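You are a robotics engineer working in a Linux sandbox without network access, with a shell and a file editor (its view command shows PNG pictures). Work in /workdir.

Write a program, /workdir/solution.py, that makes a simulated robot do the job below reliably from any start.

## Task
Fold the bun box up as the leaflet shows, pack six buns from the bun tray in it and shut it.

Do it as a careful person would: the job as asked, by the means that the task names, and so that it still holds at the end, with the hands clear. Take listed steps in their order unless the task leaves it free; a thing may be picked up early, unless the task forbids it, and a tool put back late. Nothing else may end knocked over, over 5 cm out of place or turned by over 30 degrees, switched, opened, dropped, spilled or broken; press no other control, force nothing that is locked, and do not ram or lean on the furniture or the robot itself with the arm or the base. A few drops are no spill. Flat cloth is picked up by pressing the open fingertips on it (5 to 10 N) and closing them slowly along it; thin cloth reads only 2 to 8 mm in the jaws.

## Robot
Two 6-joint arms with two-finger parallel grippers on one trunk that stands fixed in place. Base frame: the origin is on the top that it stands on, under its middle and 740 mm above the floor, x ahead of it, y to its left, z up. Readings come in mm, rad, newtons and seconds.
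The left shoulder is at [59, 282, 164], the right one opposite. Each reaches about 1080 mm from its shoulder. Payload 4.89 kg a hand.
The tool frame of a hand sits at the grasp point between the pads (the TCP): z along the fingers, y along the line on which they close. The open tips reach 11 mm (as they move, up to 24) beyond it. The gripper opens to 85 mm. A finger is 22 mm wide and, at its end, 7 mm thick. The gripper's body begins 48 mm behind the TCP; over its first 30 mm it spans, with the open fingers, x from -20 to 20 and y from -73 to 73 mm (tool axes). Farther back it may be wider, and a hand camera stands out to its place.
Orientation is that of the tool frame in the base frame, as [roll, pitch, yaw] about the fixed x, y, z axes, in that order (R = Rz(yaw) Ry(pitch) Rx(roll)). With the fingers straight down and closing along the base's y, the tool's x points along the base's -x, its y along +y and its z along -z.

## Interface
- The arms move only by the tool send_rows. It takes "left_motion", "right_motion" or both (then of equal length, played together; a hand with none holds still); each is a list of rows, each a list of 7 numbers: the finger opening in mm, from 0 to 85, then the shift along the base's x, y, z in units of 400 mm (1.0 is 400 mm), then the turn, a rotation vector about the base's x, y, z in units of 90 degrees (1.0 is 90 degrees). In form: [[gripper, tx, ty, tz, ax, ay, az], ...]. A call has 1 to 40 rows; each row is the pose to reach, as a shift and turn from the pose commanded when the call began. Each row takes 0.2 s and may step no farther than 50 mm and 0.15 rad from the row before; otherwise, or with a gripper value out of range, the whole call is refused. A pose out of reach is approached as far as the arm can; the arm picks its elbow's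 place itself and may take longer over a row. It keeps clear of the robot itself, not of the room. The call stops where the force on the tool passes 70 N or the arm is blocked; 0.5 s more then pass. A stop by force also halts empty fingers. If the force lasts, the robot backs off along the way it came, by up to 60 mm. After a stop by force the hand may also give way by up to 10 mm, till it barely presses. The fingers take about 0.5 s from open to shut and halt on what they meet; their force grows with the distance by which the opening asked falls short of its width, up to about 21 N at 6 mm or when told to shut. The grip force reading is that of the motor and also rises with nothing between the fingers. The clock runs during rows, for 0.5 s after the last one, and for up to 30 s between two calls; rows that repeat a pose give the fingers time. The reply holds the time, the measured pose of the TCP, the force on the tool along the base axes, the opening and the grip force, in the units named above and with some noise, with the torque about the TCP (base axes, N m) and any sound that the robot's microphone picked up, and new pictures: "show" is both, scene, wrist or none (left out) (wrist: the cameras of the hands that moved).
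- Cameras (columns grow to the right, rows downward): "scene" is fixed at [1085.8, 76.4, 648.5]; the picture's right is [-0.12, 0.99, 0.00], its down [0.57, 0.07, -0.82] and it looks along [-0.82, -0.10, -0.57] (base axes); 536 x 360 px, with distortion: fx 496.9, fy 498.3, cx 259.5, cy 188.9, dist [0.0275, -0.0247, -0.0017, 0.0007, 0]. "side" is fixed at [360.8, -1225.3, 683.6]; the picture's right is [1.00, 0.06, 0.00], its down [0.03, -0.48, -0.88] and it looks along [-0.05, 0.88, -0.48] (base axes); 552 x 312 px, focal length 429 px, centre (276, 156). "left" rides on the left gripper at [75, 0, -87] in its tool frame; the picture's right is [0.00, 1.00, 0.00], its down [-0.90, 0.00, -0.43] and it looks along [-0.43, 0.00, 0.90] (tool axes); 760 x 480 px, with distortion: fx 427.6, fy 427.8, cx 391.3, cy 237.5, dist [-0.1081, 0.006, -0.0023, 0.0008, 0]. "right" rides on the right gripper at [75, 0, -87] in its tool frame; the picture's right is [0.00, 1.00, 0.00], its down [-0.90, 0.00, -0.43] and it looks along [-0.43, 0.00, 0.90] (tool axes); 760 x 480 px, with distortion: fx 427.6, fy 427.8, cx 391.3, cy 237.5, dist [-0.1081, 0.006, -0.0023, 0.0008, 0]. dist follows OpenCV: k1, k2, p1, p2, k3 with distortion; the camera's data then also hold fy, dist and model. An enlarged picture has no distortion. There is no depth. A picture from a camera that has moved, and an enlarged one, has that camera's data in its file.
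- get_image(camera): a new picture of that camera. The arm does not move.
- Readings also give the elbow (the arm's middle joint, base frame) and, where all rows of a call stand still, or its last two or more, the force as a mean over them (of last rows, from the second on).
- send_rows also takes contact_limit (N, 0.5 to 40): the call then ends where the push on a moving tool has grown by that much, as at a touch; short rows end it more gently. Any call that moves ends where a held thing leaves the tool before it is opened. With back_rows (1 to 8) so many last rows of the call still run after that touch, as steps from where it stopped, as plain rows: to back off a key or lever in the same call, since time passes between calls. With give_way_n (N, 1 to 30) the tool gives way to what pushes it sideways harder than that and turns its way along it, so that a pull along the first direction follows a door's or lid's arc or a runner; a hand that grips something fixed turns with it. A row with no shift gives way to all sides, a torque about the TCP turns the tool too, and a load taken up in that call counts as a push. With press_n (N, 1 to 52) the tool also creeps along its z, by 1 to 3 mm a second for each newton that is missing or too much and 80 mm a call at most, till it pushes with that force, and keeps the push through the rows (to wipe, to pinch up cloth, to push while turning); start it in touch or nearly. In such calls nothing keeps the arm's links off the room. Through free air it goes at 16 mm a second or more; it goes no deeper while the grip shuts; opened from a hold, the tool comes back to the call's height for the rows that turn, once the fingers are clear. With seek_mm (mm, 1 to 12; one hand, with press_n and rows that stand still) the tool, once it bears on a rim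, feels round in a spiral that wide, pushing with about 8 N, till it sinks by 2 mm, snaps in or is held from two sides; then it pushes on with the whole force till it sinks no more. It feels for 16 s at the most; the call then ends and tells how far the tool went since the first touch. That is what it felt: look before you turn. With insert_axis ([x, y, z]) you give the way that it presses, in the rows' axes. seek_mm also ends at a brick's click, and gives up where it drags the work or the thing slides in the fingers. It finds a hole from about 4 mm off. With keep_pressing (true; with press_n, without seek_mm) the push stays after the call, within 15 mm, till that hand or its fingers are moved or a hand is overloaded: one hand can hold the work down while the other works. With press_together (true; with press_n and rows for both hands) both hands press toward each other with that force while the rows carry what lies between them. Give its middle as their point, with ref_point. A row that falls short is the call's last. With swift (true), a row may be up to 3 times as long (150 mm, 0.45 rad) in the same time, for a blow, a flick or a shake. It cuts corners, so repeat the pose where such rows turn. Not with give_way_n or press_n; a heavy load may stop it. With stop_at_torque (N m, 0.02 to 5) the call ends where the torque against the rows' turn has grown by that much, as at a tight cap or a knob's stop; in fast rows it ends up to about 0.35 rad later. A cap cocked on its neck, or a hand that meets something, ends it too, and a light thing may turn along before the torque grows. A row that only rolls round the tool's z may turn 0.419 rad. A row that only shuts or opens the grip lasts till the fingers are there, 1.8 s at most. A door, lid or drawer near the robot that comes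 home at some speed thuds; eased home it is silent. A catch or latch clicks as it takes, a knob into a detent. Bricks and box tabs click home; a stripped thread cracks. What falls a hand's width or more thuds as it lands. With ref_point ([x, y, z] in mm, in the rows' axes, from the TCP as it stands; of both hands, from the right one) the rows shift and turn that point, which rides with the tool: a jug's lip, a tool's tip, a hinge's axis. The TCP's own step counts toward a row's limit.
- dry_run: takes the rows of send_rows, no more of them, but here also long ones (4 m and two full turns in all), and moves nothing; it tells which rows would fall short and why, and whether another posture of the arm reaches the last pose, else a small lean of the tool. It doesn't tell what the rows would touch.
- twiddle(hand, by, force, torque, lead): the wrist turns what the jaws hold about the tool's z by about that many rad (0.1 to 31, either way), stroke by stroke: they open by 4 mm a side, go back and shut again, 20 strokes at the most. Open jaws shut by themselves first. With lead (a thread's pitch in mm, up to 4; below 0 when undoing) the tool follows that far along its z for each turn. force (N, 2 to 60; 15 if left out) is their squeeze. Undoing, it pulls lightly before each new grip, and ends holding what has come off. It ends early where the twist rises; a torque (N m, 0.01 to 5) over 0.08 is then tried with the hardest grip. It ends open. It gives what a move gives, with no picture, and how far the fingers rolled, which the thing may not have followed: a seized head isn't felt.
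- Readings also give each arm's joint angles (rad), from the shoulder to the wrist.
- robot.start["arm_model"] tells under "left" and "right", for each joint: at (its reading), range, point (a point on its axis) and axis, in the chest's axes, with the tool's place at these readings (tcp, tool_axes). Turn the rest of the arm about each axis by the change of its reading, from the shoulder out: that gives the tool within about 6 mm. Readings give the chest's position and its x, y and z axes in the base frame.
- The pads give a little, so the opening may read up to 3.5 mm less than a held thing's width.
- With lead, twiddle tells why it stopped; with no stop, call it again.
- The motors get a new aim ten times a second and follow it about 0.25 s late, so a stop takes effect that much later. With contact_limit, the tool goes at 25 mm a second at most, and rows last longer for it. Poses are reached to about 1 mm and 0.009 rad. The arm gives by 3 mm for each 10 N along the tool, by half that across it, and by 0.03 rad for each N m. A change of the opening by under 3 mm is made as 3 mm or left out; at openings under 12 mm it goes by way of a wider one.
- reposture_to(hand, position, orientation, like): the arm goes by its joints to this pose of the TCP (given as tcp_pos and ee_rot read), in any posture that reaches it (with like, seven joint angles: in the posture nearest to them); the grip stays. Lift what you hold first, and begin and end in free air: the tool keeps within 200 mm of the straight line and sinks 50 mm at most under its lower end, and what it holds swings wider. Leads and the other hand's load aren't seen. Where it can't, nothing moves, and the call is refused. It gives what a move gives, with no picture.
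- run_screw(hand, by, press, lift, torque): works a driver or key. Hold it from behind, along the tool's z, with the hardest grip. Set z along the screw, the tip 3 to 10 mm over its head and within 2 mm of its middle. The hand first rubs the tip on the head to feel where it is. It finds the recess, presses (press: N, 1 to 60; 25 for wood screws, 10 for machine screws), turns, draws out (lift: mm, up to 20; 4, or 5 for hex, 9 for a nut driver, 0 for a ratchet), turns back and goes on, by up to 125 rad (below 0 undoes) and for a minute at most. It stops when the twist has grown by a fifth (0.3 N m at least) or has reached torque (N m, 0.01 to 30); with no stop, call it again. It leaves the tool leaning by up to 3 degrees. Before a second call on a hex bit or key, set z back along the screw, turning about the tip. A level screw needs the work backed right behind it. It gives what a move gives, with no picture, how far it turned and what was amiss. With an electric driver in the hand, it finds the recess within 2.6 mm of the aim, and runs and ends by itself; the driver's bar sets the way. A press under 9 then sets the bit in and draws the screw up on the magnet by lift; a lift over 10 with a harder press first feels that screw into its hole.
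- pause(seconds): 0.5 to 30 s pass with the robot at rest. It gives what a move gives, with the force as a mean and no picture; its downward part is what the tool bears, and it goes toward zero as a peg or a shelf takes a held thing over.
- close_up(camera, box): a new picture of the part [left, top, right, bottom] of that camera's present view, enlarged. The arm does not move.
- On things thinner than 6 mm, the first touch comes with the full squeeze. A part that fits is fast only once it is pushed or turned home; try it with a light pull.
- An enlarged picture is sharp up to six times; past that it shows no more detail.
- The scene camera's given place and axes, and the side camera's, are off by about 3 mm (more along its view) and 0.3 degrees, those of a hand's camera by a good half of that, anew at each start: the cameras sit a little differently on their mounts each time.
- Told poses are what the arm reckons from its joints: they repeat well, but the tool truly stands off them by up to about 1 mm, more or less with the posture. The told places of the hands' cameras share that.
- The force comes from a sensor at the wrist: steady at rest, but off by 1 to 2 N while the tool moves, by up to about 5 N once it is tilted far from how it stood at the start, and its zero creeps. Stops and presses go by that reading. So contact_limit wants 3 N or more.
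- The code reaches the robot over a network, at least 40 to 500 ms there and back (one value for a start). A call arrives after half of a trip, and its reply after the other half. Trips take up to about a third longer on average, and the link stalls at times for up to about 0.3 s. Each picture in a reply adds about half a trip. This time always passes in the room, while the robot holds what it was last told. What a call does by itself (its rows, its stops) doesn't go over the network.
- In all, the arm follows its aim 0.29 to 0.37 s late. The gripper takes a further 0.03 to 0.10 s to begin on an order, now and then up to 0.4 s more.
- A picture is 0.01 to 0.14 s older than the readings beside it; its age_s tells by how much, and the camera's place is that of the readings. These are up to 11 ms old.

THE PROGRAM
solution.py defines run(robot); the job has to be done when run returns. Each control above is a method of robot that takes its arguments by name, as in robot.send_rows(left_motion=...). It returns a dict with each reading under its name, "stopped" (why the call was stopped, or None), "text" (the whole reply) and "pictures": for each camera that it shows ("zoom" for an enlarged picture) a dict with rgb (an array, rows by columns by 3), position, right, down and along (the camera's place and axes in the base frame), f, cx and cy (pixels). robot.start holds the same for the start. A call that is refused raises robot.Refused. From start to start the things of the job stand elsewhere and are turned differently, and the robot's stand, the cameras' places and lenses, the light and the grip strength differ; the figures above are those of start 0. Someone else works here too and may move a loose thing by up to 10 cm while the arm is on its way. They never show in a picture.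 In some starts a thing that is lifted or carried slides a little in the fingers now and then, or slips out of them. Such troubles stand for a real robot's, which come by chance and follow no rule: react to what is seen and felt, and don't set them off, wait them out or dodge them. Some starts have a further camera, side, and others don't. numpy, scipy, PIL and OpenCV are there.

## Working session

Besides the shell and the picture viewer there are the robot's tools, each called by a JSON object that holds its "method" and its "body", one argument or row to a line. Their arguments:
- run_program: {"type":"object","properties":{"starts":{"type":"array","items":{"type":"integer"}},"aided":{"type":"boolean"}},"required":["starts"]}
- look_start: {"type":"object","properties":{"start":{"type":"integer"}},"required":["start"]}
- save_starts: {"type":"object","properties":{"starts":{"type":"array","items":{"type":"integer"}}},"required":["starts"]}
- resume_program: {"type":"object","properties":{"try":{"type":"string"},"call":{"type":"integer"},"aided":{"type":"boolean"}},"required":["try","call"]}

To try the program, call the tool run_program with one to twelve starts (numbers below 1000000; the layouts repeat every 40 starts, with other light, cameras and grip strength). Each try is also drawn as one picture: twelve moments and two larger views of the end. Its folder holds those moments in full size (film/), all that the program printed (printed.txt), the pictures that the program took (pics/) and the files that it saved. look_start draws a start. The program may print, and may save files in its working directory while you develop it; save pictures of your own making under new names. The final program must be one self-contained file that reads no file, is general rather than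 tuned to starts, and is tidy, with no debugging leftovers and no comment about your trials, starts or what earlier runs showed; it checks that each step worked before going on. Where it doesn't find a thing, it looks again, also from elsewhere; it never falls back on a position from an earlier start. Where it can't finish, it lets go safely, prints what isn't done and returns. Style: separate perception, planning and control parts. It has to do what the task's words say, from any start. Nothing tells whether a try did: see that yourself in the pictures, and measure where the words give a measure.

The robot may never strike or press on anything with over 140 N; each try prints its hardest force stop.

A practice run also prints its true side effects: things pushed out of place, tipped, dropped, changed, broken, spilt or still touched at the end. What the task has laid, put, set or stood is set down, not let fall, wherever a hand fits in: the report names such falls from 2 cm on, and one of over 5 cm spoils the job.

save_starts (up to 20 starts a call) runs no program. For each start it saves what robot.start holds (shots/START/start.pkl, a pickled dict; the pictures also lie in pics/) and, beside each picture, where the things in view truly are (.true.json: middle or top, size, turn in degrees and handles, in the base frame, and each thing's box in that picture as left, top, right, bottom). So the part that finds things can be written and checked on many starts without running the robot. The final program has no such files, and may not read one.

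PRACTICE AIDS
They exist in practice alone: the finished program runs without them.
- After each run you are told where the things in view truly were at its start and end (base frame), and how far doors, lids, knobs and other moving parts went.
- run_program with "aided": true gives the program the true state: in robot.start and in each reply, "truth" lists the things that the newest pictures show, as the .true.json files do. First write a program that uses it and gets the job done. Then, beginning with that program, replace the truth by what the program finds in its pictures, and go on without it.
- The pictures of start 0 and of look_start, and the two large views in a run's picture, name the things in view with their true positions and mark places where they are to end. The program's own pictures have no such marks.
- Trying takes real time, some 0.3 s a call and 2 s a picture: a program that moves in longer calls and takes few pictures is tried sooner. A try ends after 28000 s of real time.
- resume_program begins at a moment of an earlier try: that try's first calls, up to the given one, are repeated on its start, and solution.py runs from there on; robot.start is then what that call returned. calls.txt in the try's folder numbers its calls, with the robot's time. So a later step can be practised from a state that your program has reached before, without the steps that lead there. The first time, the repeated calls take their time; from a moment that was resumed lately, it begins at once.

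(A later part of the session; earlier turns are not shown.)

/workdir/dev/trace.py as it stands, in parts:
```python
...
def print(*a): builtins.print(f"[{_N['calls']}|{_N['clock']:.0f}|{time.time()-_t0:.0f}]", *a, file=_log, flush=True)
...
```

```bash
cd /workdir && cat src/00_head.py; cat src/60_job.py
```

```text
"""Folds the bun box up, packs six buns in it and shuts it.

Lengths are in mm and angles in degrees. The parts, in this order: the models of the box and
the arms, perception, planning, control, and the job that ties them together.
"""
import copy
import itertools
import re
from collections import Counter, namedtuple
from contextlib import contextmanager, suppress

import cv2
import numpy as np
from scipy.sparse import csr_matrix
from scipy.sparse.csgraph import dijkstra
from scipy.spatial.transform import Rotation

X, Y, UP = np.eye(3)
DOWN = -UP
HANDS = ('left', 'right')


class Trouble(Exception):
    """A step did not go as planned."""


class NoRoom(Trouble):
    """The planner finds no way."""


class Blocked(Trouble):
    """A move cannot be made. If the controller refuses it, `bodies` are the arms as they would stand."""

    def __init__(self, why, *bodies):
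        super().__init__(why)
        self.bodies = bodies


def other(hand):
    return HANDS[hand == 'left']


def sin(degrees):
    return np.sin(np.radians(degrees))


def cos(degrees):
    return np.cos(np.radians(degrees))


def wrap(degrees):
    return (degrees + 180) % 360 - 180


def vec(*values):
    return np.array(values, float)


def dot(a, b):
    return np.einsum('...i,...i->...', a, b)


def norm(v):
    return np.sqrt(dot(v, v))


def unit(v):
    v = np.asarray(v, float)
    return v / (norm(v)[..., None] + 1e-12)


def in_parts(function, batch):
    """Applies a function to a large batch part by part, which spares memory."""
    return np.concatenate([function(part) for part in np.array_split(batch, 1 + len(batch) // 1000)])


def turn(axis, degrees):
    return Rotation.from_rotvec(unit(axis) * np.radians(degrees)).as_matrix()


def heading(degrees):
    return np.stack([cos(degrees), sin(degrees), 0 * np.asarray(degrees)], -1)


def yaw_matrix(degrees):
    x = heading(degrees)
    return np.stack([x, np.cross(UP, x), np.broadcast_to(UP, x.shape)], -1)


def to_world(spot, points):
    """Points of a frame that lies on the table at spot (x, y, yaw), in the base frame."""
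    return np.asarray(points, float) @ yaw_matrix(spot[2]).T + vec(spot[0], spot[1], 0)


def to_local(spot, points):
    return (np.asarray(points, float) - vec(spot[0], spot[1], 0)) @ yaw_matrix(spot[2])


# ---------------------------------------------------------------- the job: looking and getting about

GLANCES = ((26, 50), (58, 50), (40, 300), (58, -150))  # a hand's tilt, and the x that it looks toward
LID_SHAPES = [dict(zip(('back', 'lid', 'flap'), angles)) for angles in (  # from shut to open
    (89, 92, 88), (87, 78, 88), (68, 55, 62), (50, 50, 54), (44, 9, 54), (28, 6, 52))]


def glance(hand, pose, tilt, x):
    """The pose in which a hand looks toward the robot's middle, its wrist staying where it is."""
    wrist = pose.p - WRIST_TO_TCP * pose.R[:, 2]
    way = unit((vec(x, 100 * SIDE[hand], 0) - wrist) * (1, 1, 0))
    z = way * sin(tilt) + DOWN * cos(tilt)
    return Pose(wrist + WRIST_TO_TCP * z, tool_axes(z, np.cross(z, way)), pose.gap)


def apart(one, two):
    """How far a thing's outer parts move from one spot to the other."""
    return norm(one[:2] - two[:2]) + 3 * abs(wrap(one[2] - two[2]))


class Bench:
    """What is known of the things on the table, and the looks and moves that keep it known."""

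    def __init__(self, robot):
        self.arms, self.caution, self.random = Arms(robot), Caution(), np.random.default_rng(0)
        self.rest, self.tried = dict(self.arms.aim), Counter()
        self.room, self.spot, self.folds, self.filled = None, None, {}, set()
        self.spills = []  # where the hands were when a bun slipped out

    def things(self, but=None):
        packed = [bun_capsule(to_world(self.spot, Pack.PLACES[i])) for i in self.filled]
        return join(self.room.things(but), lying(self.spot, box_capsules(self.folds)), *packed)

    def travel(self, goals, holding=False, coming=()):
        """Takes each hand to the first of its poses. A hand without any makes way."""
        for _ in range(6):
            try:
                for hand, poses in plan_travel(self.room, self.things(), self.arms.aim, goals, coming,
                                               self.random):
                    self.arms.fly(hand, poses, holding=holding and hand in goals, asking=True)
                return
            except Blocked as blocked:
                self.caution.learn(blocked)
        raise NoRoom('the controller refuses every way')

    def go_to_rest(self):
        self.travel({hand: stack([hover(pose, 290)]) for hand, pose in self.rest.items()})

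    def glances(self):
        """From where they rest, the hands look toward the robot. Gives all the views so far."""
        views = self.arms.views(HANDS)
        for count, (tilt, x) in enumerate(GLANCES):
            for hand in HANDS:
                self.arms.fly(hand, [glance(hand, self.rest[hand], tilt, x)])
            views += self.arms.views(HANDS)
            if count:
                yield views + self.arms.views(['scene'])

    def survey(self):
        """Finds the blank, the tray and its buns, the leaflet and the table's edge."""
        for views, lead in zip(self.glances(), (30, 30, 5)):
            box = fit_box(views, search_box(views, {}), {}, {})
            tray, buns = search_tray(views)
            beyond = vec(*to_world(box.spot, 400 * Y)[:2], box.spot[2])
            leaflet, match = search_leaflet(views[2:], spots_near(beyond, 500, 300, 60))
            on_table = np.vstack([to_world(box.spot, [0 * UP]), to_world(tray, TRAY_PLACES), 0 * UP])
            edge, clear_by = search_table(views, leaflet, on_table)
            if box.share > 0.5 and np.median(buns) > 0.4 and match > 0.3 and clear_by > lead:
                self.spot = box.spot
                self.room = Room(edge, leaflet, tray, list(to_world(tray, TRAY_PLACES)), self.caution)
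                return
        raise Trouble('the box, the tray and the leaflet are not all to be seen')

    def looks_at(self, point):
        """Views of a point from above, by one hand after the other."""
        for hand, pose in plan_looks(self.room, self.things(), self.arms.aim, point):
            try:
                self.travel({hand: stack([pose])})
            except NoRoom:
                continue
            yield self.arms.views([hand, other(hand), 'scene'])

    def fit(self, views, shapes):
        """The best fit of the box in one of these shapes; where it was, or else farther off."""
        def fitted(spot, folds):
            return fit_box(views, spot, folds, {name: 8 if name in LID_SHAPES[0] else 3 for name in folds})

        fits = [fitted(self.spot, folds) for folds in shapes]
        if max(fit.share for fit in fits) < 0.65:
            fits += [fitted(search_box(views, folds, self.spot[:2]), folds) for folds in shapes]
        return max(fits, key=lambda fit: fit.share)

    def find_box(self, *shapes, anywhere=False):
        """Looks where the box is now; `anywhere` lets the hands go for a better view.

        Without that, a coarse view is enough if it shows the box where it is known to be.
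        """
        for views in itertools.chain([self.arms.views()], self.looks_at(self.spot) if anywhere else ()):
            fit = self.fit(views, shapes or [self.folds])
            if fit.share > 0.45 and fit.error < 4.5:
                self.spot = fit.spot
                return views, fit
            if not anywhere and fit.share > 0.55 and apart(fit.spot, self.spot) < min(2 * fit.error, 22):
                return views, fit
        raise Trouble('the box does not look as it should')

    def find_leaflet(self):
        self.go_to_rest()
        for views in self.glances():
            leaflet, match = search_leaflet(views[2:], spots_near(self.room.leaflet, 180, 140, 35))
            if match > 0.35:
                self.room = self.room.having(leaflet=leaflet)
                return
        raise Trouble('the leaflet is not to be seen')

    def places(self):
        return to_world(self.spot, Pack.PLACES)

    def take_stock(self):
        """Looks whether the packed buns are in their places, and finds all the others anew."""
        loose, last = [], [self.room.tray, *self.spills][-1]
        around = last + 170 * heading(self.random.uniform(0, 90) + np.arange(0, 360, 90))
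        for count, point in enumerate([self.spot, self.room.tray, *self.spills[::-1], *around]):
            for views in itertools.islice(self.looks_at(point), 1):
                if count == 0:
                    self.spot = self.fit(views, [self.folds]).spot
                    self.filled = {i for i in self.filled if shows_bun(views[0], self.places()[i]) > -0.3}
                known = loose + [self.places()[i] for i in self.filled]
                loose += [bun for bun in find_buns(views[0], self.spot, [point] * (count > 1))
                          if all(norm(bun - at) > 25 for at in known)]
            if len(loose) + len(self.filled) >= len(Pack.PLACES):
                break
        self.room = self.room.having(buns=loose, tray=follow_tray(self.room.tray, self.room.buns, loose))

    def carry(self, hand, grip, path):
        """Slides the box along a path of spots."""
        spots = np.vstack([path[:1], path, path[-1:]])
        spots[:, 2] = np.unwrap(spots[:, 2], period=360)
        spots = np.vstack([(spots[:-2] + 2 * spots[1:-1] + spots[2:]) / 4, spots[-1:]])
        poses = stack([placed(self.spot, rows_of(grip.poses, 0)), *zip(*placed(spots, grip.down))])
        self.travel({hand: poses}, coming=[lying(spot, box_capsules(self.folds)) for spot in spots])
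        self.find_box()
        if apart(self.spot, path[0]) > 30:
            raise Trouble('the box has been moved')
        (self.drag if isinstance(grip, Drag) else self.tow)(hand, grip, spots)
        self.find_box(anywhere=True)

    def tow(self, hand, grip, spots):
        worker = Worker(self.arms, hand, self.spot)
        worker.pinch(grip)
        if self.arms.move(hand, [placed(spot, grip.down)._replace(gap=0) for spot in spots[1:]], 15,
                          contact_limit=15):
            raise Blocked('the box has caught on something')
        worker.let_go(grip)
        self.spot = spots[-1]

    def drag(self, hand, grip, spots):
        """The blank lags behind the fingers, so it is drawn on in strokes."""
        for _ in range(4 + len(spots) // 2):
            nearest = np.argmin(norm(spots[:, :2] - self.spot[:2]))
            way = (spots[min(nearest + 4, len(spots) - 1)] - self.spot) * (1, 1, 0)
            if norm(way) < 5:
                return
            stroke = way + unit(way) * min(0.4 * norm(way), 15)
            Worker(self.arms, hand, self.spot).lower(shifted(grip.down, 4 * UP))
            self.arms.press(hand, 11)
            self.arms.move(hand, [shifted(self.arms.aim[hand], stroke)], 12, press_n=11)
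            self.arms.lift(hand, grip.poses.p[0, 2])
            self.spot = self.spot + 0.7 * stroke
            self.find_box()

    def reach_for_leaflet(self, goal):
        """Brings a hand over the leaflet's edge. Gives the hand and its grip."""
        for hand, grip in plan_leaflet_grips(self.room, self.things(self.room.board), goal, self.tried):
            poses = [pose for spot in (self.room.leaflet, goal) for pose in zip(*placed(spot, grip.poses))]
            with suppress(NoRoom):
                self.travel({hand: stack(poses)})
                return hand, grip
        raise NoRoom('no hand can take the leaflet')

    def slide_leaflet(self, goal):
        """Takes the leaflet by its edge and slides it to a spot."""
        start = self.room.leaflet
        if apart(start, goal) < 30:
            return
        self.go_to_rest()
        self.room.keep_within(self.room.having(leaflet=goal))
        hand, grip = self.reach_for_leaflet(goal)
        try:
            self.arms.try_out(hand, [placed(start, grip.down), placed(goal, grip.down)])
            Worker(self.arms, hand, start).slide_edge(grip, goal)
        except Trouble:
            self.tried['leaflet', grip.slant] += 1
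            raise
        self.room = self.room.having(leaflet=goal)
        self.find_leaflet()
        if apart(self.room.leaflet, goal) > 40:
            raise Trouble('the leaflet has not come along')


# ---------------------------------------------------------------- the job: its steps

STAGES = [[f'{side} wall' for side in SIDES],
          [f'{side} {end} ear' for side in SIDES for end in ENDS], ['front'],
          [f'{side} wing' for side in SIDES] + ['flap'], ['back']]
SKILLS = {Swing: Worker.swing, EarPush: Worker.turn_ear, FrontSwing: Worker.lock_front,
          BackSwing: Worker.raise_back}
MOST_TRIES = 7  # at one step


class Job(Bench):
    def __init__(self, robot):
        super().__init__(robot)
        self.done, self.plan, self.may_slide = [], [], True

    def bun_grips(self, bun):
        return plan_bun_grips(self.room, self.things(bun), bun, self.arms.aim)

    def stages(self):
        """The tasks that are left."""
        stages = [[Task(name, HANDS) for name in stage if name not in self.done] for stage in STAGES]
        if len(self.filled) < len(Pack.PLACES):
            reach = {tuple(self.bun_grips(bun)) for bun in self.room.buns}
            if not any(reach):
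                raise Trouble('no bun is within reach')
            stages.append([Task('bun', hands) for hands in sorted(reach) if hands])
        return tuple(tuple(stage) for stage in [*stages, [Task('lid', HANDS)]] if stage)

    def make_plan(self):
        """Plans the rest of the job. The leaflet is slid aside only if there is no room otherwise."""
        plan = Planner(self.room, self.tried, self.random).plan(State(self.spot, self.folds, self.stages()))
        if self.may_slide and (not plan or plan[-1].then.stages):
            goal, gain = leaflet_aside(self.room)
            if gain > 8 and leaflet_distance(goal, to_world(self.spot, box_points(self.folds))).min() > 0:
                self.may_slide = False
                self.persist(lambda: self.slide_leaflet(goal), self.find_leaflet)
                return self.make_plan()
        if not plan and 'back' in self.done and self.hand_over():
            return self.make_plan()
        if not plan:
            raise NoRoom('there is no room for the next step')
        return plan

    def get_ready(self):
        """Gives the way to do the next step, once the box lies where the hands can do it."""
        stages = self.stages()
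        self.plan = list(itertools.dropwhile(
            lambda each: without(stages, each.choice.step.name, each.choice.hand) == stages, self.plan))
        for _ in range(5):
            self.plan = self.plan or self.make_plan()
            carries, choice, then = self.plan[0]
            self.plan[0] = Turn([], choice, then)
            for carry in carries:
                if apart(self.spot, carry.path[0]) < 25:
                    self.carry(*carry)
            if apart(self.spot, choice.spot) < 40 and still_fits(self.room, self.spot, choice, self.random):
                return choice
            self.plan = []
        raise Trouble('the box does not go where it is needed')

    def hover_over(self, choice, goals, shapes=()):
        """Brings the hands to their places, and makes sure that the box is still under them.

        Gives a worker for each hand, and the folds that the box shows.
        """
        self.travel(goals)
        before = self.spot
        fit = self.find_box(*shapes)[1]
        if apart(before, self.spot) > 25 or not still_fits(self.room, self.spot, choice, self.random):
            raise Trouble('the box has been moved')
        return *(Worker(self.arms, hand, self.spot) for hand in goals), fit.folds

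    def confirm(self, step):
        """Makes sure that the box has the shape that the step was to give it."""
        views, _ = self.find_box(step.after, self.folds, anywhere=True)
        for views in itertools.chain([views], self.looks_at(self.spot)):
            rather = shows_rather(views, self.spot, step.after, self.folds)
            if abs(rather) > 0.3:
                break
        if rather < 0.1:
            raise Trouble(f'the {step.name} has not stayed')
        self.folds = step.after
        self.done.append(step.name)

    def fold(self, choice):
        work, hold, name = choice.work, choice.hold, choice.step.name
        again = type(work) in (Swing, FrontSwing) and any(name == step for step, _ in self.tried)
        goals = {choice.hand: placed(self.spot, work.poses),
                 other(choice.hand): placed(self.spot, hold.poses)}
        worker, holder, folds = self.hover_over(
            choice, goals, [{**self.folds, name: angle} for angle in (0, 8, 16, 26, 38, 50) if again])
        work.ajar = folds.get(name, 0) * again
        holder.hold(hold, work.holding)
        worker.try_out(work)
        SKILLS[type(work)](worker, work)
        worker.leave(work)
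        holder.let_go(hold)
        self.confirm(choice.step)

    def take_bun(self, hand, bun, then):
        """Grips a loose bun. Gives the pose in which it did."""
        poses = self.bun_grips(bun)[hand]
        self.travel({hand: stack([*zip(*poses), *zip(*then)])})
        view, = self.arms.views([hand])
        found = [each for each in find_buns(view, self.spot, [bun]) if norm(each - bun) < 20]
        if not found:
            raise Trouble('the bun has been moved')
        grip = shifted(rows_of(poses, 1), found[0] - bun)
        if Arm(hand, grip).own_margin() < 4:
            raise Blocked('the bun lies too near the arm')
        if self.arms.ease_down(hand, grip, 24):
            raise Trouble('a finger came down on something')
        self.arms.grip(hand, BUN_GRIP)
        if not self.arms.holds(hand):
            raise Trouble('the jaws did not get the bun')
        self.room.buns = [each for each in self.room.buns if each is not bun]
        return grip._replace(gap=BUN_GRIP)

    def set_bun_down(self, hand, pose):
        self.arms.ease_down(hand, pose, 15)
        self.arms.grip(hand, BUN_GRIP + 10)
        self.arms.lift(hand, 130)

    @contextmanager
    def bringing(self, hand, grip, down):
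        """Brings the bun in the jaws over a pose. If anything goes wrong, it is put back."""
        try:
            self.arms.lift(hand, 100, holding=True)
            self.travel({hand: stack([hover(down, 105), down])}, holding=True)
            yield
            if not self.arms.holds(hand):
                raise Trouble('the bun has slipped out')
        except Trouble:
            if self.arms.holds(hand):
                self.travel({hand: stack([hover(grip, 105), grip])})
                self.set_bun_down(hand, grip)
            else:
                self.spills.append(self.arms.aim[hand].p)
            raise

    def pack(self, choice):
        """Takes the loose bun that lies nearest to the box and sets it down on a free place in it."""
        hand, place = choice.hand, min(set(range(len(Pack.PLACES))) - self.filled)
        bun = min((bun for bun in self.room.buns if hand in self.bun_grips(bun)),
                  key=lambda bun: norm(bun[:2] - self.spot[:2]))
        down = around_bun(Pack.PLACES[place], choice.work.R)._replace(gap=BUN_GRIP)
        grip = self.take_bun(hand, bun, placed(self.spot, choice.work.poses))
        with self.bringing(hand, grip, placed(self.spot, down)):
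            before = self.spot
            self.find_box()
            if apart(before, self.spot) > 25:
                raise Trouble('the box has been moved')
        self.set_bun_down(hand, placed(self.spot, down))
        self.filled.add(place)

    def hand_over(self):
        """Moves a bun that one hand alone can take to a free place on the tray, where both can."""
        free = [place for place in to_world(self.room.tray, TRAY_PLACES)
                if all(norm(place - bun) > 75 for bun in self.room.buns)]
        for bun, place in itertools.product(self.room.buns, free):
            here, there = self.bun_grips(bun), self.bun_grips(place)
            if len(here) == 1 and len(there) == 2:
                hand, = here
                down = rows_of(there[hand], 1)._replace(gap=BUN_GRIP)
                with self.bringing(hand, self.take_bun(hand, bun, there[hand]), down):
                    pass
                self.set_bun_down(hand, down)
                self.room.buns.append(place)
                return True
        return False

    def check_packed(self):
        self.take_stock()
        if len(self.filled) < len(Pack.PLACES):
            raise Trouble('not all the buns lie in their places')
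        self.done.append('buns')

    def shut(self, choice):
        work, hold, hand = choice.work, choice.hold, choice.hand
        laid = {**self.folds, 'back': 90, 'lid': 70}
        waiting, route = plan_waiting(
            self.room, join(self.room.things(), lying(self.spot, box_capsules(laid))), other(hand),
            placed(self.spot, rows_of(hold.poses, 0)),
            swept(hand, placed(self.spot, work.poses)),
            Arm(hand, placed(self.spot, work.laying(160))).body, self.random)
        worker, stop, _ = self.hover_over(choice, {hand: placed(self.spot, work.poses),
                                                   other(hand): stack([waiting])})
        worker.try_out(work)
        worker.lay_lid(work)
        self.arms.fly(stop.hand, route)
        stop.back_up(hold, worker, work)
        worker.tuck_flap(work)
        worker.press_lid(work)
        stop.move([hold.at(20)], 8)
        stop.leave(hold)
        self.arms.lift(hand, HOVER)
        self.spot = self.spot + worker.offset * (1, 1, 0)
        self.find_lid()
        if 'lid' not in self.done:
            raise Trouble('the lid has not stayed shut')

    def find_lid(self):
        """Looks how far the lid stands open, and notes it as done if it is shut."""
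        fit = self.find_box(*({**self.folds, **shape} for shape in LID_SHAPES), anywhere=True)[1]
        self.folds = {**self.folds, **{name: fit.folds[name] for name in LID_SHAPES[0]}}
        if self.folds['back'] + self.folds['lid'] > 174:
            self.done.append('lid')

    def next_step(self):
        if 'lid' in self.done:
            return None
        if len(self.filled) == len(Pack.PLACES) and 'buns' not in self.done:
            return self.check_packed()
        choice = self.get_ready()
        try:
            {'bun': self.pack, 'lid': self.shut}.get(choice.step.name, self.fold)(choice)
        except Trouble:
            self.tried[choice.step.name, choice.step.works.index(choice.work)] += 1
            raise

    def let_go(self):
        """Opens the jaws a little and lifts the hands, the higher one first."""
        for hand in sorted(HANDS, key=lambda hand: -self.arms.aim[hand].p[2]):
            self.arms.settle(hand)
            pose = self.arms.measured(hand)
            if pose.p[2] < 260:
                with suppress(Blocked):
                    if pose.gap > 0.5:
                        self.arms.grip(hand, min(85, pose.gap + 12))
                    if pose.p[2] < 120:
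                        self.arms.lift(hand, 130)

    def look_again(self):
        """Finds out how things stand after a step that went wrong."""
        self.plan = []
        if 'buns' in self.done:
            self.find_lid()
        elif 'back' in self.done:
            self.find_box(anywhere=True)
            self.take_stock()
        else:
            self.find_box(anywhere=True)

    def persist(self, action, recover):
        """Does something, and tries again while that goes wrong."""
        for count in range(MOST_TRIES):
            try:
                if count:
                    self.let_go()
                    recover()
                return action()
            except Trouble as trouble:
                if count == MOST_TRIES - 1:
                    raise
                print(f'Trying again: {trouble}.')
                if isinstance(trouble, Blocked):
                    self.caution.learn(trouble)
                elif isinstance(trouble, NoRoom):
                    self.caution.relax(0.5)

    def work(self):
        if not self.room:
            self.survey()
        while 'lid' not in self.done:
            self.persist(self.next_step, self.look_again)
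            if self.caution.is_raised() and self.plan and self.plan[-1].then.stages:
                self.plan = []
            self.caution.relax()

    def tidy_up(self):
        self.let_go()
        if self.room.leaflet is not self.room.home:
            self.persist(lambda: self.slide_leaflet(self.room.home), self.find_leaflet)
        self.go_to_rest()


def run(robot):
    job = Job(robot)
    try:
        job.work()
    except Trouble as trouble:
        missing = [name for name in [*sum(STAGES, []), 'buns', 'lid'] if name not in job.done]
        print(f'Giving up: {trouble}. Not done: {", ".join(missing)}.')
    try:
        if job.room:
            job.tidy_up()
    except Trouble as trouble:
        print(f'Not tidied up: {trouble}.')
```

```bash
cd /workdir && python3 - <<'E'
from PIL import Image
d='runs/069_start529/pics/'
import os
fs=sorted(f for f in os.listdir(d) if f.endswith('.png'))[-18:]
print(fs)
W=Image.new('RGB',(6*320,3*202))
for i,f in enumerate(fs):
    W.paste(Image.open(d+f).convert('RGB').resize((320,202)),((i%6)*320,(i//6)*202))
W.save('tmp/last529.png')
E
cat src/10_box.py src/42_ways.py; ls *.png tmp/*.png | head -40; ls runs | head -12
```

```text
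['610_right.png', '611_scene.png', '617_left.png', '618_right.png', '619_scene.png', '624_left.png', '625_right.png', '626_scene.png', '648_left.png', '649_right.png', '650_scene.png', '675_left.png', '676_right.png', '679_left.png', '680_right.png', '683_left.png', '684_right.png', '685_scene.png']
# ---------------------------------------------------------------- model: the things of the job

# The box frame lies under the middle of the box's floor, with y toward the lid. A panel turns up
# about the line that lies `hinge` along `out` in the flat blank.
Panel = namedtuple('Panel', 'parent out hinge outline')

CARD = 3
BUN_RADIUS, BUN_LEVEL = 26, 23  # of its body, and the height at which it shows widest
TRAY_HALF, TRAY_FLOOR = vec(100, 145), 4
TRAY_PLACES = np.array([(x, y, 0) for x in (-45, 45) for y in (-90, 0, 90)], float)
LEAFLET_HALF_WIDTH, LEAFLET_LENGTH, LEAFLET_LEAN = 210, 300, 28
TABLE_HALF_LENGTH, TABLE_DEPTH = 650, 890
SIDES = {'left': -1, 'right': 1}
ENDS = {'front': -1, 'back': 1}


def symmetric(*half):
    return np.array(half + tuple((-x, y) for x, y in half[::-1]), float)


def blank_panels():
    panels = {
        'floor': Panel(None, Y, 0, symmetric((99, -74), (99, 74))),
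        'front': Panel('floor', -Y, 74, symmetric((99, -125), (99, -74))),
        'rim': Panel('front', -Y, 125, symmetric((97, -132), (97, -125))),
        'inner': Panel('rim', -Y, 132, symmetric((94.5, -179.5), (97, -132))),
        'back': Panel('floor', Y, 74, symmetric((99, 74), (99, 124.5))),
        'lid': Panel('back', Y, 124.5, symmetric((95.5, 124.5), (95.5, 263))),
        'flap': Panel('lid', Y, 263, symmetric((90, 263), (78.5, 305.5))),
    }
    for side, sx in SIDES.items():
        panels[f'{side} wall'] = Panel('floor', sx * X, 99, vec(sx, 1) * vec(
            (99, -71), (150.5, -71), (150.5, 71), (99, 71)))
        panels[f'{side} wing'] = Panel('lid', sx * X, 95, vec(sx, 1) * vec(
            (95, 130), (120, 147), (138.5, 177), (138.5, 240), (95, 257)))
        for end, sy in ENDS.items():
            panels[f'{side} {end} ear'] = Panel(f'{side} wall', sy * Y, 71, vec(sx, sy) * vec(
                (103, 71), (149, 71), (149, 113), (138, 129.5), (103, 129.5)))
    return panels


PANELS = blank_panels()


def panel_frames(folds):
    """For each panel, the turn and shift that take it from the flat blank to its place."""
    frames = {}
    for name, (parent, out, hinge, _) in PANELS.items():
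        R, t = frames.get(parent, (np.eye(3), np.zeros(3)))
        if folds.get(name):
            own, pivot = turn(np.cross(out, UP), folds[name]), out * hinge + UP * CARD / 2
            R, t = R @ own, t + R @ (pivot - own @ pivot)
        frames[name] = R, t
    return frames


def on_panel(frame, points, level=CARD / 2):
    R, t = frame
    return np.asarray(points) @ R[:, :2].T + level * R[:, 2] + t


def along_outline(outline, step):
    """Points along a polygon, and its direction at each."""
    points, ways = [], []
    for a, b in zip(outline, np.roll(outline, -1, 0)):
        count = max(1, round(norm(b - a) / step))
        points += [a + (b - a) * (i + 0.5) / count for i in range(count)]
        ways += [unit(b - a)] * count
    return np.array(points), np.array(ways)
# ---------------------------------------------------------------- planning: the ways of the hands
# Each class below is one way for a hand to do one step, in the box frame. Its `poses` mark out
# the room that the hand needs; the first of them hovers over the start.

HOVER = 175
STANDING = {'wall': 91, 'ear': 86, 'wing': 92, 'flap': 54}


def hover(pose, height=HOVER):
    return pose._replace(p=vec(*pose.p[:2], max(height, pose.p[2])))


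def leaning(toward, degrees):
    """The way that the fingers point when the hand leans toward a side."""
    return DOWN * cos(degrees) - toward * sin(degrees)


class Way:
    poses = None
    cost = 0
    holding = 28  # newtons with which the other hand has to press the box down
    alone = 0  # how many of the poses come before the other hand joins in
    bears = np.zeros((1, 3))  # points that need the table under them
    line = None  # a point on the line along which the hand pushes, and the line's normal
    touch = None  # where the fingertip comes down, and the card's edge beside it

    def beside(self, hold):
        """How far the push passes by the place at which the other hand holds."""
        return abs((hold.point - self.line[0]) @ self.line[1]) if self.line else 0


class Swing(Way):
    """A shut fingertip bears on the free edge of a flat panel and swings it round its crease."""

    THICKER = 6.5  # the finger is so much thicker above its very tip
    STEEP = 25  # a panel that stands ajar by more than this is pushed up without feeling for its edge
    ajar = 0  # the angle at which the panel stands to begin with

    def __init__(self, name, radius, peak, offset, closing, lean):
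        self.out, self.radius, self.peak = PANELS[name].out, radius, peak
        along = np.cross(UP, self.out)
        self.crease = self.out * PANELS[name].hinge + offset + 1.3 * UP
        self.R = tool_axes(leaning(along, lean), turn(UP, closing) @ along)
        deep, wide = (11, 7) if closing % 180 == 0 else (7, 11)
        self.corner = (self.R[:, 2] * tip_reach(0) - self.out * deep
                       + np.sign(lean) * wide * leaning(along, lean - 90))
        edge = self.crease + self.out * radius
        self.start = self.bearing(edge + 8 * self.out + 4 * UP)
        self.poses = stack([hover(self.start), self.start, self.at(60, radius),
                            self.at(peak, radius), hover(self.at(100, radius + 12))])
        self.cost = 3 * abs(lean) + 25 * (closing % 180 > 0)
        self.bears, self.line = self.crease[None], (self.crease, along)
        self.touch = (edge + (8 + deep) * self.out, edge)

    def bearing(self, point):
        """The pose with the fingertip's leading lower corner at a point."""
        return Pose(point - self.corner, self.R, 0)

    def early(self):
        """How much sooner the finger meets the edge because the panel stands ajar."""
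        if self.radius * sin(self.ajar) < 6 or self.ajar > self.STEEP:
            return 0
        return self.THICKER - self.radius * (1 - cos(self.ajar))

    def at(self, angle, radius):
        return self.bearing(self.crease + radius * (self.out * cos(angle) + UP * sin(angle))
                            + 1.3 * (self.out * sin(angle) - UP * cos(angle))
                            + self.early() * max(0, 1 - angle / 16) * self.out)


class FrontSwing(Swing):
    """The front wall is swung up and its top rolled over; the jaws then pinch the inner wall in."""

    TUCK = ((-5, 38, -82), (-5, 38, -82), (5, 38, -82), (12, 39, -81), (20, 40, -79), (30, 42, -77),
            (38, 43, -76.5), (45, 44, -76.5), (52, 48, -76.5), (61, 54, -76.5), (61, 54, -76.5))
    holding = 40

    def __init__(self, offset, closing):
        super().__init__('front', 105.5, 90, offset, closing, 0)
        self.cost, self.x = 0, offset[0]
        self.poses = stack([hover(self.start), self.start, self.at(50, 105), self.at(90, 105),
                            self.rolled_over(80), self.jaws(-82, -29, 57), self.jaws(-77, -39, 5),
                            hover(self.jaws(-83, -58, 5))])

    def jaws(self, outer, inner, height, gap=None):
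        """The pose with the pads at these two places along y."""
        wide = inner - outer
        return Pose(vec(self.x, (outer + inner) / 2, height + tip_reach(wide)), self.R,
                    wide if gap is None else gap)

    def raised(self, angle):
        return shifted(self.at(angle, 105.5 - np.interp(angle, (0, 12, 55, 90), (0, 1.3, 1.3, 2))), 2.5 * Y)

    def rolled_over(self, angle, gap=0):
        radius = 52 - angle / 22.5
        inner = -78.5 + radius * sin(angle) - 1.5 * cos(angle)
        return self.jaws(inner - gap, inner, 52.5 + radius * cos(angle) + 1.5 * sin(angle))

    def tucked(self, angle, radius, outer):
        """One finger outside the front wall, the other on the inner wall, which hangs at this angle."""
        return self.jaws(outer, -67 + radius * cos(angle) + 1.5 * sin(angle),
                         52.5 - radius * sin(angle) + 1.5 * cos(angle))


class BackSwing(Swing):
    """A fingertip that leans back bears on the flap, and swings the lid and the back wall up as one."""

    def __init__(self, offset, closing):
        super().__init__('back', 197, 109, offset, closing, 0)
        self.R, self.corner = turn(X, -22) @ self.R, turn(X, -22) @ self.corner
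        self.start = self.at(3, 228)
        self.poses = stack([hover(self.start), self.start, self.at(3, 197), self.at(45, 195),
                            self.at(80, 194), self.at(109, 193), hover(self.at(52, 222), 260)])
        self.bears = np.array([self.crease, self.crease - 100 * Y])
        self.line = self.touch = None


class EarPush(Way):
    """The side of a shut fingertip turns an ear in, low down and past its place."""

    BEHIND, PEAK, CLEAR = -62, 144, 68

    def __init__(self, sx, sy, flip):
        self.crease, self.out, self.inward = vec(99 * sx, 71 * sy, 9), sy * Y, -sx * X
        self.flip = flip
        self.poses = stack([hover(self.at(self.BEHIND))]
                           + [self.at(angle) for angle in (self.BEHIND, -20, 0, 20, 40, 60, 90, 144)]
                           + [hover(self.at(self.CLEAR))])

    def behind(self, angle):
        return self.out * sin(angle) - self.inward * cos(angle)

    def at(self, angle):
        normal = self.behind(angle)
        z = unit(DOWN - 0.1 * normal)
        R = tool_axes(z, np.cross(z, self.flip * self.behind(np.clip(angle, -20, 90))))
        beside = CARD / 2 + 11 * abs(normal @ R[:, 0]) + 7 * abs(normal @ R[:, 1])
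        return tip_at(self.crease + 38 * self.behind(angle + 90) + beside * normal, R)


class LidPush(Way):
    """The open jaws straddle the lid: the rear finger lays it over, the front one tucks the flap.

    The paths give the inner corners of the front and the rear fingertip as (y, z, y, z).
    """

    DRAW_IN = ((-88, 83, -3, 83), (-78, 79.5, 2, 82), (-68, 77, 6, 81.5), (-58, 73, 8, 80.5))
    DIP = ((-58, 73, 8, 80.5), (-58.5, 67, 7, 74), (-59.5, 61.5, 6, 67), (-59.5, 61.5, 6, 67))
    RELEASE = ((-64, 62, 6, 67), (-69, 63, 6, 67), (-74, 64, 6, 67), (-78.5, 64, 6, 67))
    PRESS = ((-80, 60, 5, 60), (-81, 57, 4, 53), (-81, 57, 4, 53))
    alone = 3

    def __init__(self, flip, folds):
        self.flip, self.wall, self.lid = flip, folds['back'], folds['back'] + folds['lid']
        self.start = shifted(self.laying(self.lid), 28 * Y)
        pushed = [shifted(self.straddling(*place), -Backstop.AHEAD * Y)
                  for place in (self.DRAW_IN[-1], self.DIP[-1], self.PRESS[-1])]
        self.poses = stack([hover(self.start, 265), self.start, self.laying(125), self.laying(160),
                            *pushed, hover(pushed[-1])])
        self.bears = np.array([(x, y, 0) for x in (-90, 90) for y in (-90, 65)])

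    def laying(self, lid):
        """The back wall comes up first, while the lid goes over to this angle from the table."""
        wall = np.interp(lid, (self.lid, min(self.lid + 60, 160)), (self.wall, 90))
        radius = np.interp(lid, (51, 93, 112, 140), (122, 125, 125, 120))
        y = 74 + 50.5 * cos(wall) + radius * cos(lid) + 1.5 * sin(lid)
        z = 1.5 + 50.5 * sin(wall) + radius * sin(lid) - 1.5 * cos(lid)
        return self.straddling(y - 85, z, y, z)

    def straddling(self, *corners):
        front, rear = vec(0, *corners[:2]), vec(0, *corners[2:])
        R = tool_axes(np.cross(rear - front, X), self.flip * (rear - front))
        return tip_at((front + rear) / 2, R, min(85, norm(rear - front)))


class Pack(Way):
    """The jaws set the buns down, with the fingers in the gaps between them."""

    PLACES = np.array([(x, y, 0) for y in (32, -23) for x in (-58, 58, 0)], float)

    def __init__(self, closing):
        self.R = tool_axes(DOWN, heading(closing))
        self.poses = stack([hover(around_bun(vec(0, -23, 0), self.R), 130)]
                           + [around_bun(place, self.R) for place in self.PLACES])
        self.bears = np.array([(x, y, 0) for x in (-70, 70) for y in (-45, 55)])


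def around_bun(bun, R, floor=CARD + 1):
    """The fingertips reach a little below the widest part of a bun that lies on a floor this high."""
    return tip_at(vec(*bun[:2], floor + 9.5), R, 52)


class Hold(Way):
    """The shut fingertips press a flat panel down on the table."""

    def __init__(self, point, toward, lean, closing):
        self.point = vec(*point, CARD)
        self.down = tip_at(self.point, tool_axes(leaning(heading(toward), lean),
                                                 heading(toward + closing)))
        self.above = shifted(self.down, (5 + 11 * sin(lean)) * UP)
        self.poses = stack([hover(self.down, 125), self.down])
        self.cost, self.bears = abs(lean - 15), self.point[None]


class Pinch(Way):
    """The jaws pinch a standing wall."""

    def __init__(self, point, across, lean, height):
        R = tool_axes(leaning(np.cross(UP, across), lean), across)
        self.down = tip_at(vec(*point, height), R)._replace(gap=36)
        self.poses = stack([hover(self.down, 125), self.down])
        self.lean, self.cost = lean, 2 * abs(lean)


class Drag(Way):
    """The open fingertips press on the flat blank and take it along."""

    def __init__(self, y, closing):
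        self.down = tip_at(vec(0, y, CARD), tool_axes(DOWN, heading(closing)), 60)
        self.poses = stack([hover(self.down, 125), self.down])
        self.lean, self.cost = 0, abs(y - 30) / 2


class LeafletGrip(Way):
    """The jaws pinch the leaflet's top edge; the poses are in the leaflet's frame.

    To keep off the wall the hand slants along the edge, and stands more upright than the board.
    """

    def __init__(self, slant, across, upright, flip):
        along, up = on_leaflet([(sin(slant), -cos(slant)), (0, 1)]) @ turn(X, upright).T
        tip = on_leaflet([(across, LEAFLET_LENGTH - 8 - 18 * cos(slant))])[0]
        self.down = tip_at(tip, tool_axes(along, flip * np.cross(X, up)))._replace(gap=66)
        self.poses = stack([shifted(self.down, 85 * UP), self.down])
        self.slant, self.cost = slant, upright ** 2 / 16 + slant ** 2 / 80 + abs(across) / 20


class Backstop(Way):
    """The corner of a shut fingertip stands behind the back wall."""

    AHEAD = 16  # the box may slide under the push on its lid; it is pushed on to this far ahead

    def __init__(self, flip, back, lean):
        self.R = turn(X, -back) @ tool_axes(leaning(X, lean), flip * Y)
        self.wall = vec(0, 74 + 7 * cos(back), 41)
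        self.poses = stack([hover(self.at(45), 150), self.at(45), self.at(-self.AHEAD)])
        self.cost = abs(lean) + back - 30

    def at(self, behind):
        return tip_at(self.wall + behind * Y, self.R)


class Step:
    """The ways to work and to hold for one step, and which of them go together."""

    def __init__(self, name, works, holds, before, after, between=()):
        self.name, self.works, self.after = name, works, {**before, **after}
        self.points = box_points(before, self.after, *({**before, **shape} for shape in between))
        walls = join(box_capsules(before), box_capsules(self.after))
        self.holds = [hold for hold in holds if not isinstance(hold, Hold)
                      or clearance(hand_capsules(hold.poses), walls).min() > 6]
        if self.holds:
            self.holding = stack([hold.poses for hold in self.holds])
            self.pairs = [self.partners(work) for work in works]

    def partners(self, work):
        holding = hand_capsules(self.holding)
        apart = [clearance(holding, hand_capsules(Pose(*pose))).min(1) for pose in zip(*work.poses)]
        fits = np.min(apart[work.alone:], 0) > ARMS_APART
        return np.flatnonzero(fits & [work.beside(hold) <= 31 for hold in self.holds])

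    def only(self, work, hold):
        step = copy.copy(self)
        step.works = [work]
        if hold:
            step.holds, step.holding, step.pairs = [hold], stack([hold.poses]), [[0]]
        return step


def holds_at(xs, ys):
    return [Hold(point, toward, lean, closing) for point in itertools.product(xs, ys)
            for toward in range(0, 360, 45) for lean in (12, 24, 36)
            for closing in range(0, 360, 90)]


def swings(name, radius, peak, offsets):
    return [Swing(name, radius, peak, offset, closing, lean) for offset in offsets
            for closing in (0, 180) for lean in (0, -18, 18)]


def pinches(walls, height):
    return [Pinch(point, flip * across, lean, height) for point, across in walls
            for flip in (1, -1) for lean in (0, -25, 25)]


def grips_of(folds):
    """The ways to take the box along."""
    walls = [((99 * sx, 0), X) for side, sx in SIDES.items() if f'{side} wall' in folds]
    walls += [((0, -70.5), Y)] * ('inner' in folds)
    return pinches(walls, 36) or [Drag(y, closing) for y in (-20, 30, 80)
                                  for closing in range(0, 360, 90)]


def make_step(name, folds):
    """The step that folds this panel when the box has these folds."""
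    words = name.split()
    sx, kind = SIDES.get(words[0]), words[-1]
    if kind == 'wall':
        ears = {f'{words[0]} {end} ear': -33 for end in ENDS}
        return Step(name, swings(name, 50.5, 160, [y * Y for y in (0, -35, 35)]),
                    holds_at((-55 * sx, -30 * sx), (-30, 0, 30)), folds,
                    {name: STANDING[kind], **ears}, [{name: 10}, {name: 50}])
    if kind == 'ear':
        return Step(name, [EarPush(sx, ENDS[words[1]], flip) for flip in (1, -1)],
                    holds_at((-50 * sx, 0, 50 * sx), (-40, 30, 100)), folds, {name: STANDING[kind]})
    if kind == 'front':
        return Step(name, [FrontSwing(x * X, closing) for x in (0, -15, 15) for closing in (90, 270)],
                    holds_at((-30, 0, 30), (25, 35)), folds,
                    {'front': 90, 'rim': 85, 'inner': 95}, [{name: 5}, {name: 50}])
    if kind == 'wing':
        return Step(name, swings(name, 44, 155, [y * Y for y in (205, 220)]),
                    holds_at((-50 * sx, -25 * sx), (180, 200, 220)), folds,
                    {name: STANDING[kind]}, [{name: 10}])
    if kind == 'flap':
        return Step(name, swings(name, 42, 106, [x * X for x in (0, -35, 35)]),
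                    holds_at((-30, 0, 30), (160, 175)), folds, {name: STANDING[kind]}, [{name: 10}])
    if kind == 'back':
        return Step(name, [BackSwing(x * X, closing) for x in (0, -30, 30) for closing in (0, 180)],
                    pinches([((x, -70.5), Y) for x in (0, -45, 45)], 28), folds,
                    {'back': 44, 'lid': 9}, [{name: 5}, {name: 25}])
    if kind == 'bun':
        return Step(name, [Pack(closing) for closing in range(45, 360, 90)], [], folds, {})
    return Step(name, [LidPush(flip, folds) for flip in (1, -1)],
                [Backstop(flip, back, lean) for flip in (1, -1) for back in (30, 42)
                 for lean in (0, -25, 25)], folds, {'back': 89, 'lid': 90, 'flap': 88})
tmp/a.png
tmp/a40.png
tmp/a57.png
tmp/a65.png
tmp/a77.png
tmp/b.png
tmp/last529.png
tmp/lay0.png
tmp/lay1.png
tmp/m.png
tmp/m2.png
tmp/o.png
tmp/t10.png
tmp/v.png
003_start0
004_start16
005_start8
006_start6
007_start6
008_start6
009_start6
010_start6
011_start6
012_start6
013_start6
014_start6ls: cannot access '*.png': No such file or directory
```

View /workdir/tmp/last529.png

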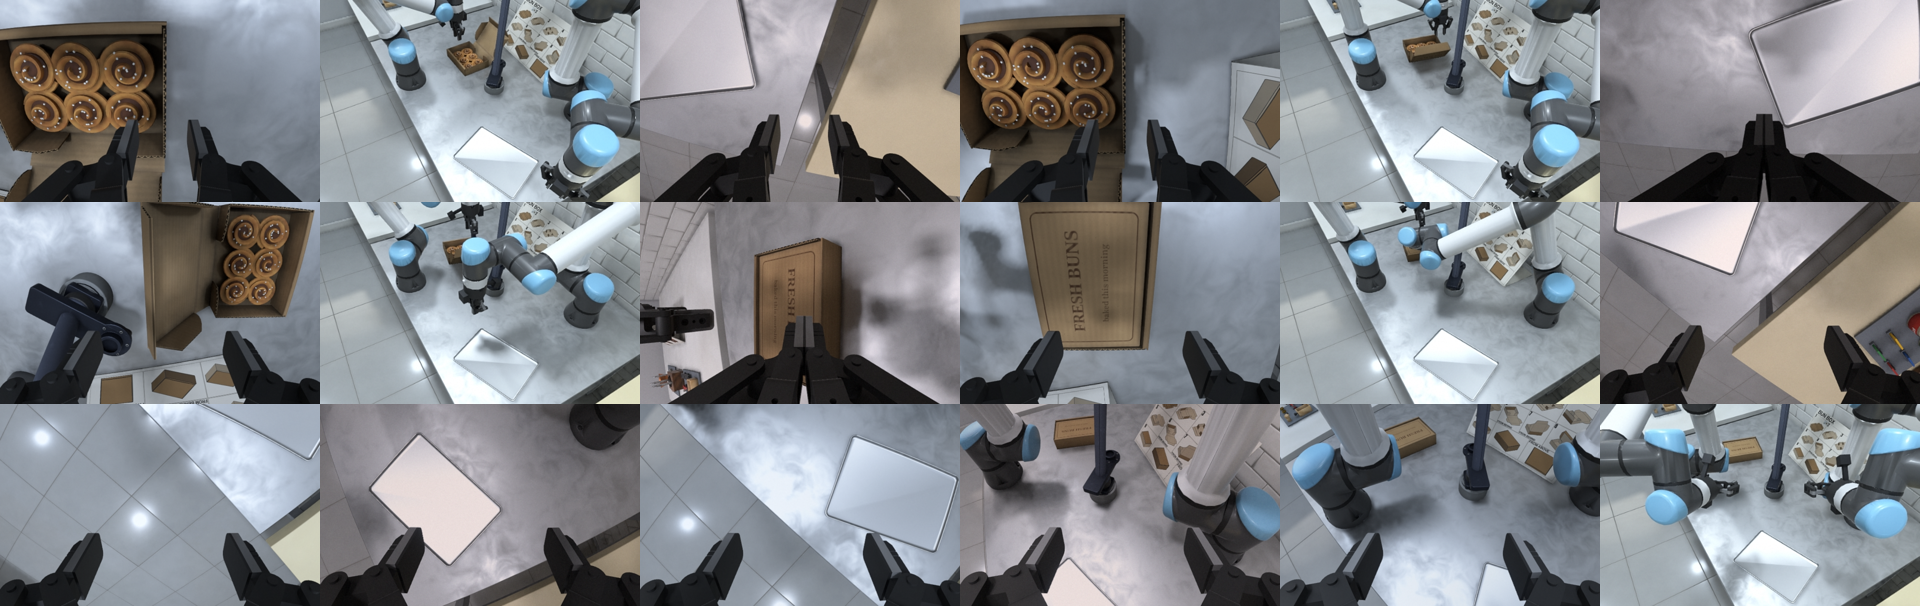

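```bash
cd /workdir && ls runs/003_start0/pics | head -40; ls runs/004_start16/pics | head -40; ls runs/005_start8/pics | head -30; find runs -name "*zoom*.png" | head -20
```

```text
000_left.json
000_left.png
000_right.json
000_right.png
000_scene.json
000_scene.png
000_side.json
000_side.png
001_zoom.json
001_zoom.png
002_zoom.json
002_zoom.png
003_zoom.json
003_zoom.png
004_zoom.json
004_zoom.png
005_zoom.json
005_zoom.png
000_left.json
000_left.png
000_right.json
000_right.png
000_scene.json
000_scene.png
000_side.json
000_side.png
001_zoom.json
001_zoom.png
002_zoom.json
002_zoom.png
003_zoom.json
003_zoom.png
004_zoom.json
004_zoom.png
005_zoom.json
005_zoom.png
006_zoom.json
006_zoom.png
007_zoom.json
007_zoom.png
008_zoom.json
008_zoom.png
009_zoom.json
009_zoom.png
010_zoom.json
010_zoom.png
011_zoom.json
011_zoom.png
012_zoom.json
012_zoom.png
013_zoom.json
013_zoom.png
014_zoom.json
014_zoom.png
015_zoom.json
015_zoom.png
000_left.json
000_left.png
000_right.json
000_right.png
000_scene.json
000_scene.png
000_side.json
000_side.png
001_right.json
001_right.png
002_right.json
002_right.png
003_right.json
003_right.png
005_right.json
005_right.png
runs/008_start6/pics/023_zoom.png
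runs/010_start6/pics/023_zoom.png
runs/010_start6/pics/036_zoom.png
runs/003_start0/pics/004_zoom.png
runs/003_start0/pics/005_zoom.png
runs/003_start0/pics/001_zoom.png
runs/003_start0/pics/003_zoom.png
runs/003_start0/pics/002_zoom.png
runs/004_start16/pics/011_zoom.png
runs/004_start16/pics/004_zoom.png
runs/004_start16/pics/008_zoom.png
runs/004_start16/pics/005_zoom.png
runs/004_start16/pics/012_zoom.png
runs/004_start16/pics/007_zoom.png
runs/004_start16/pics/009_zoom.png
runs/004_start16/pics/014_zoom.png
runs/004_start16/pics/001_zoom.png
runs/004_start16/pics/006_zoom.png
runs/004_start16/pics/010_zoom.png
runs/004_start16/pics/013_zoom.png
```

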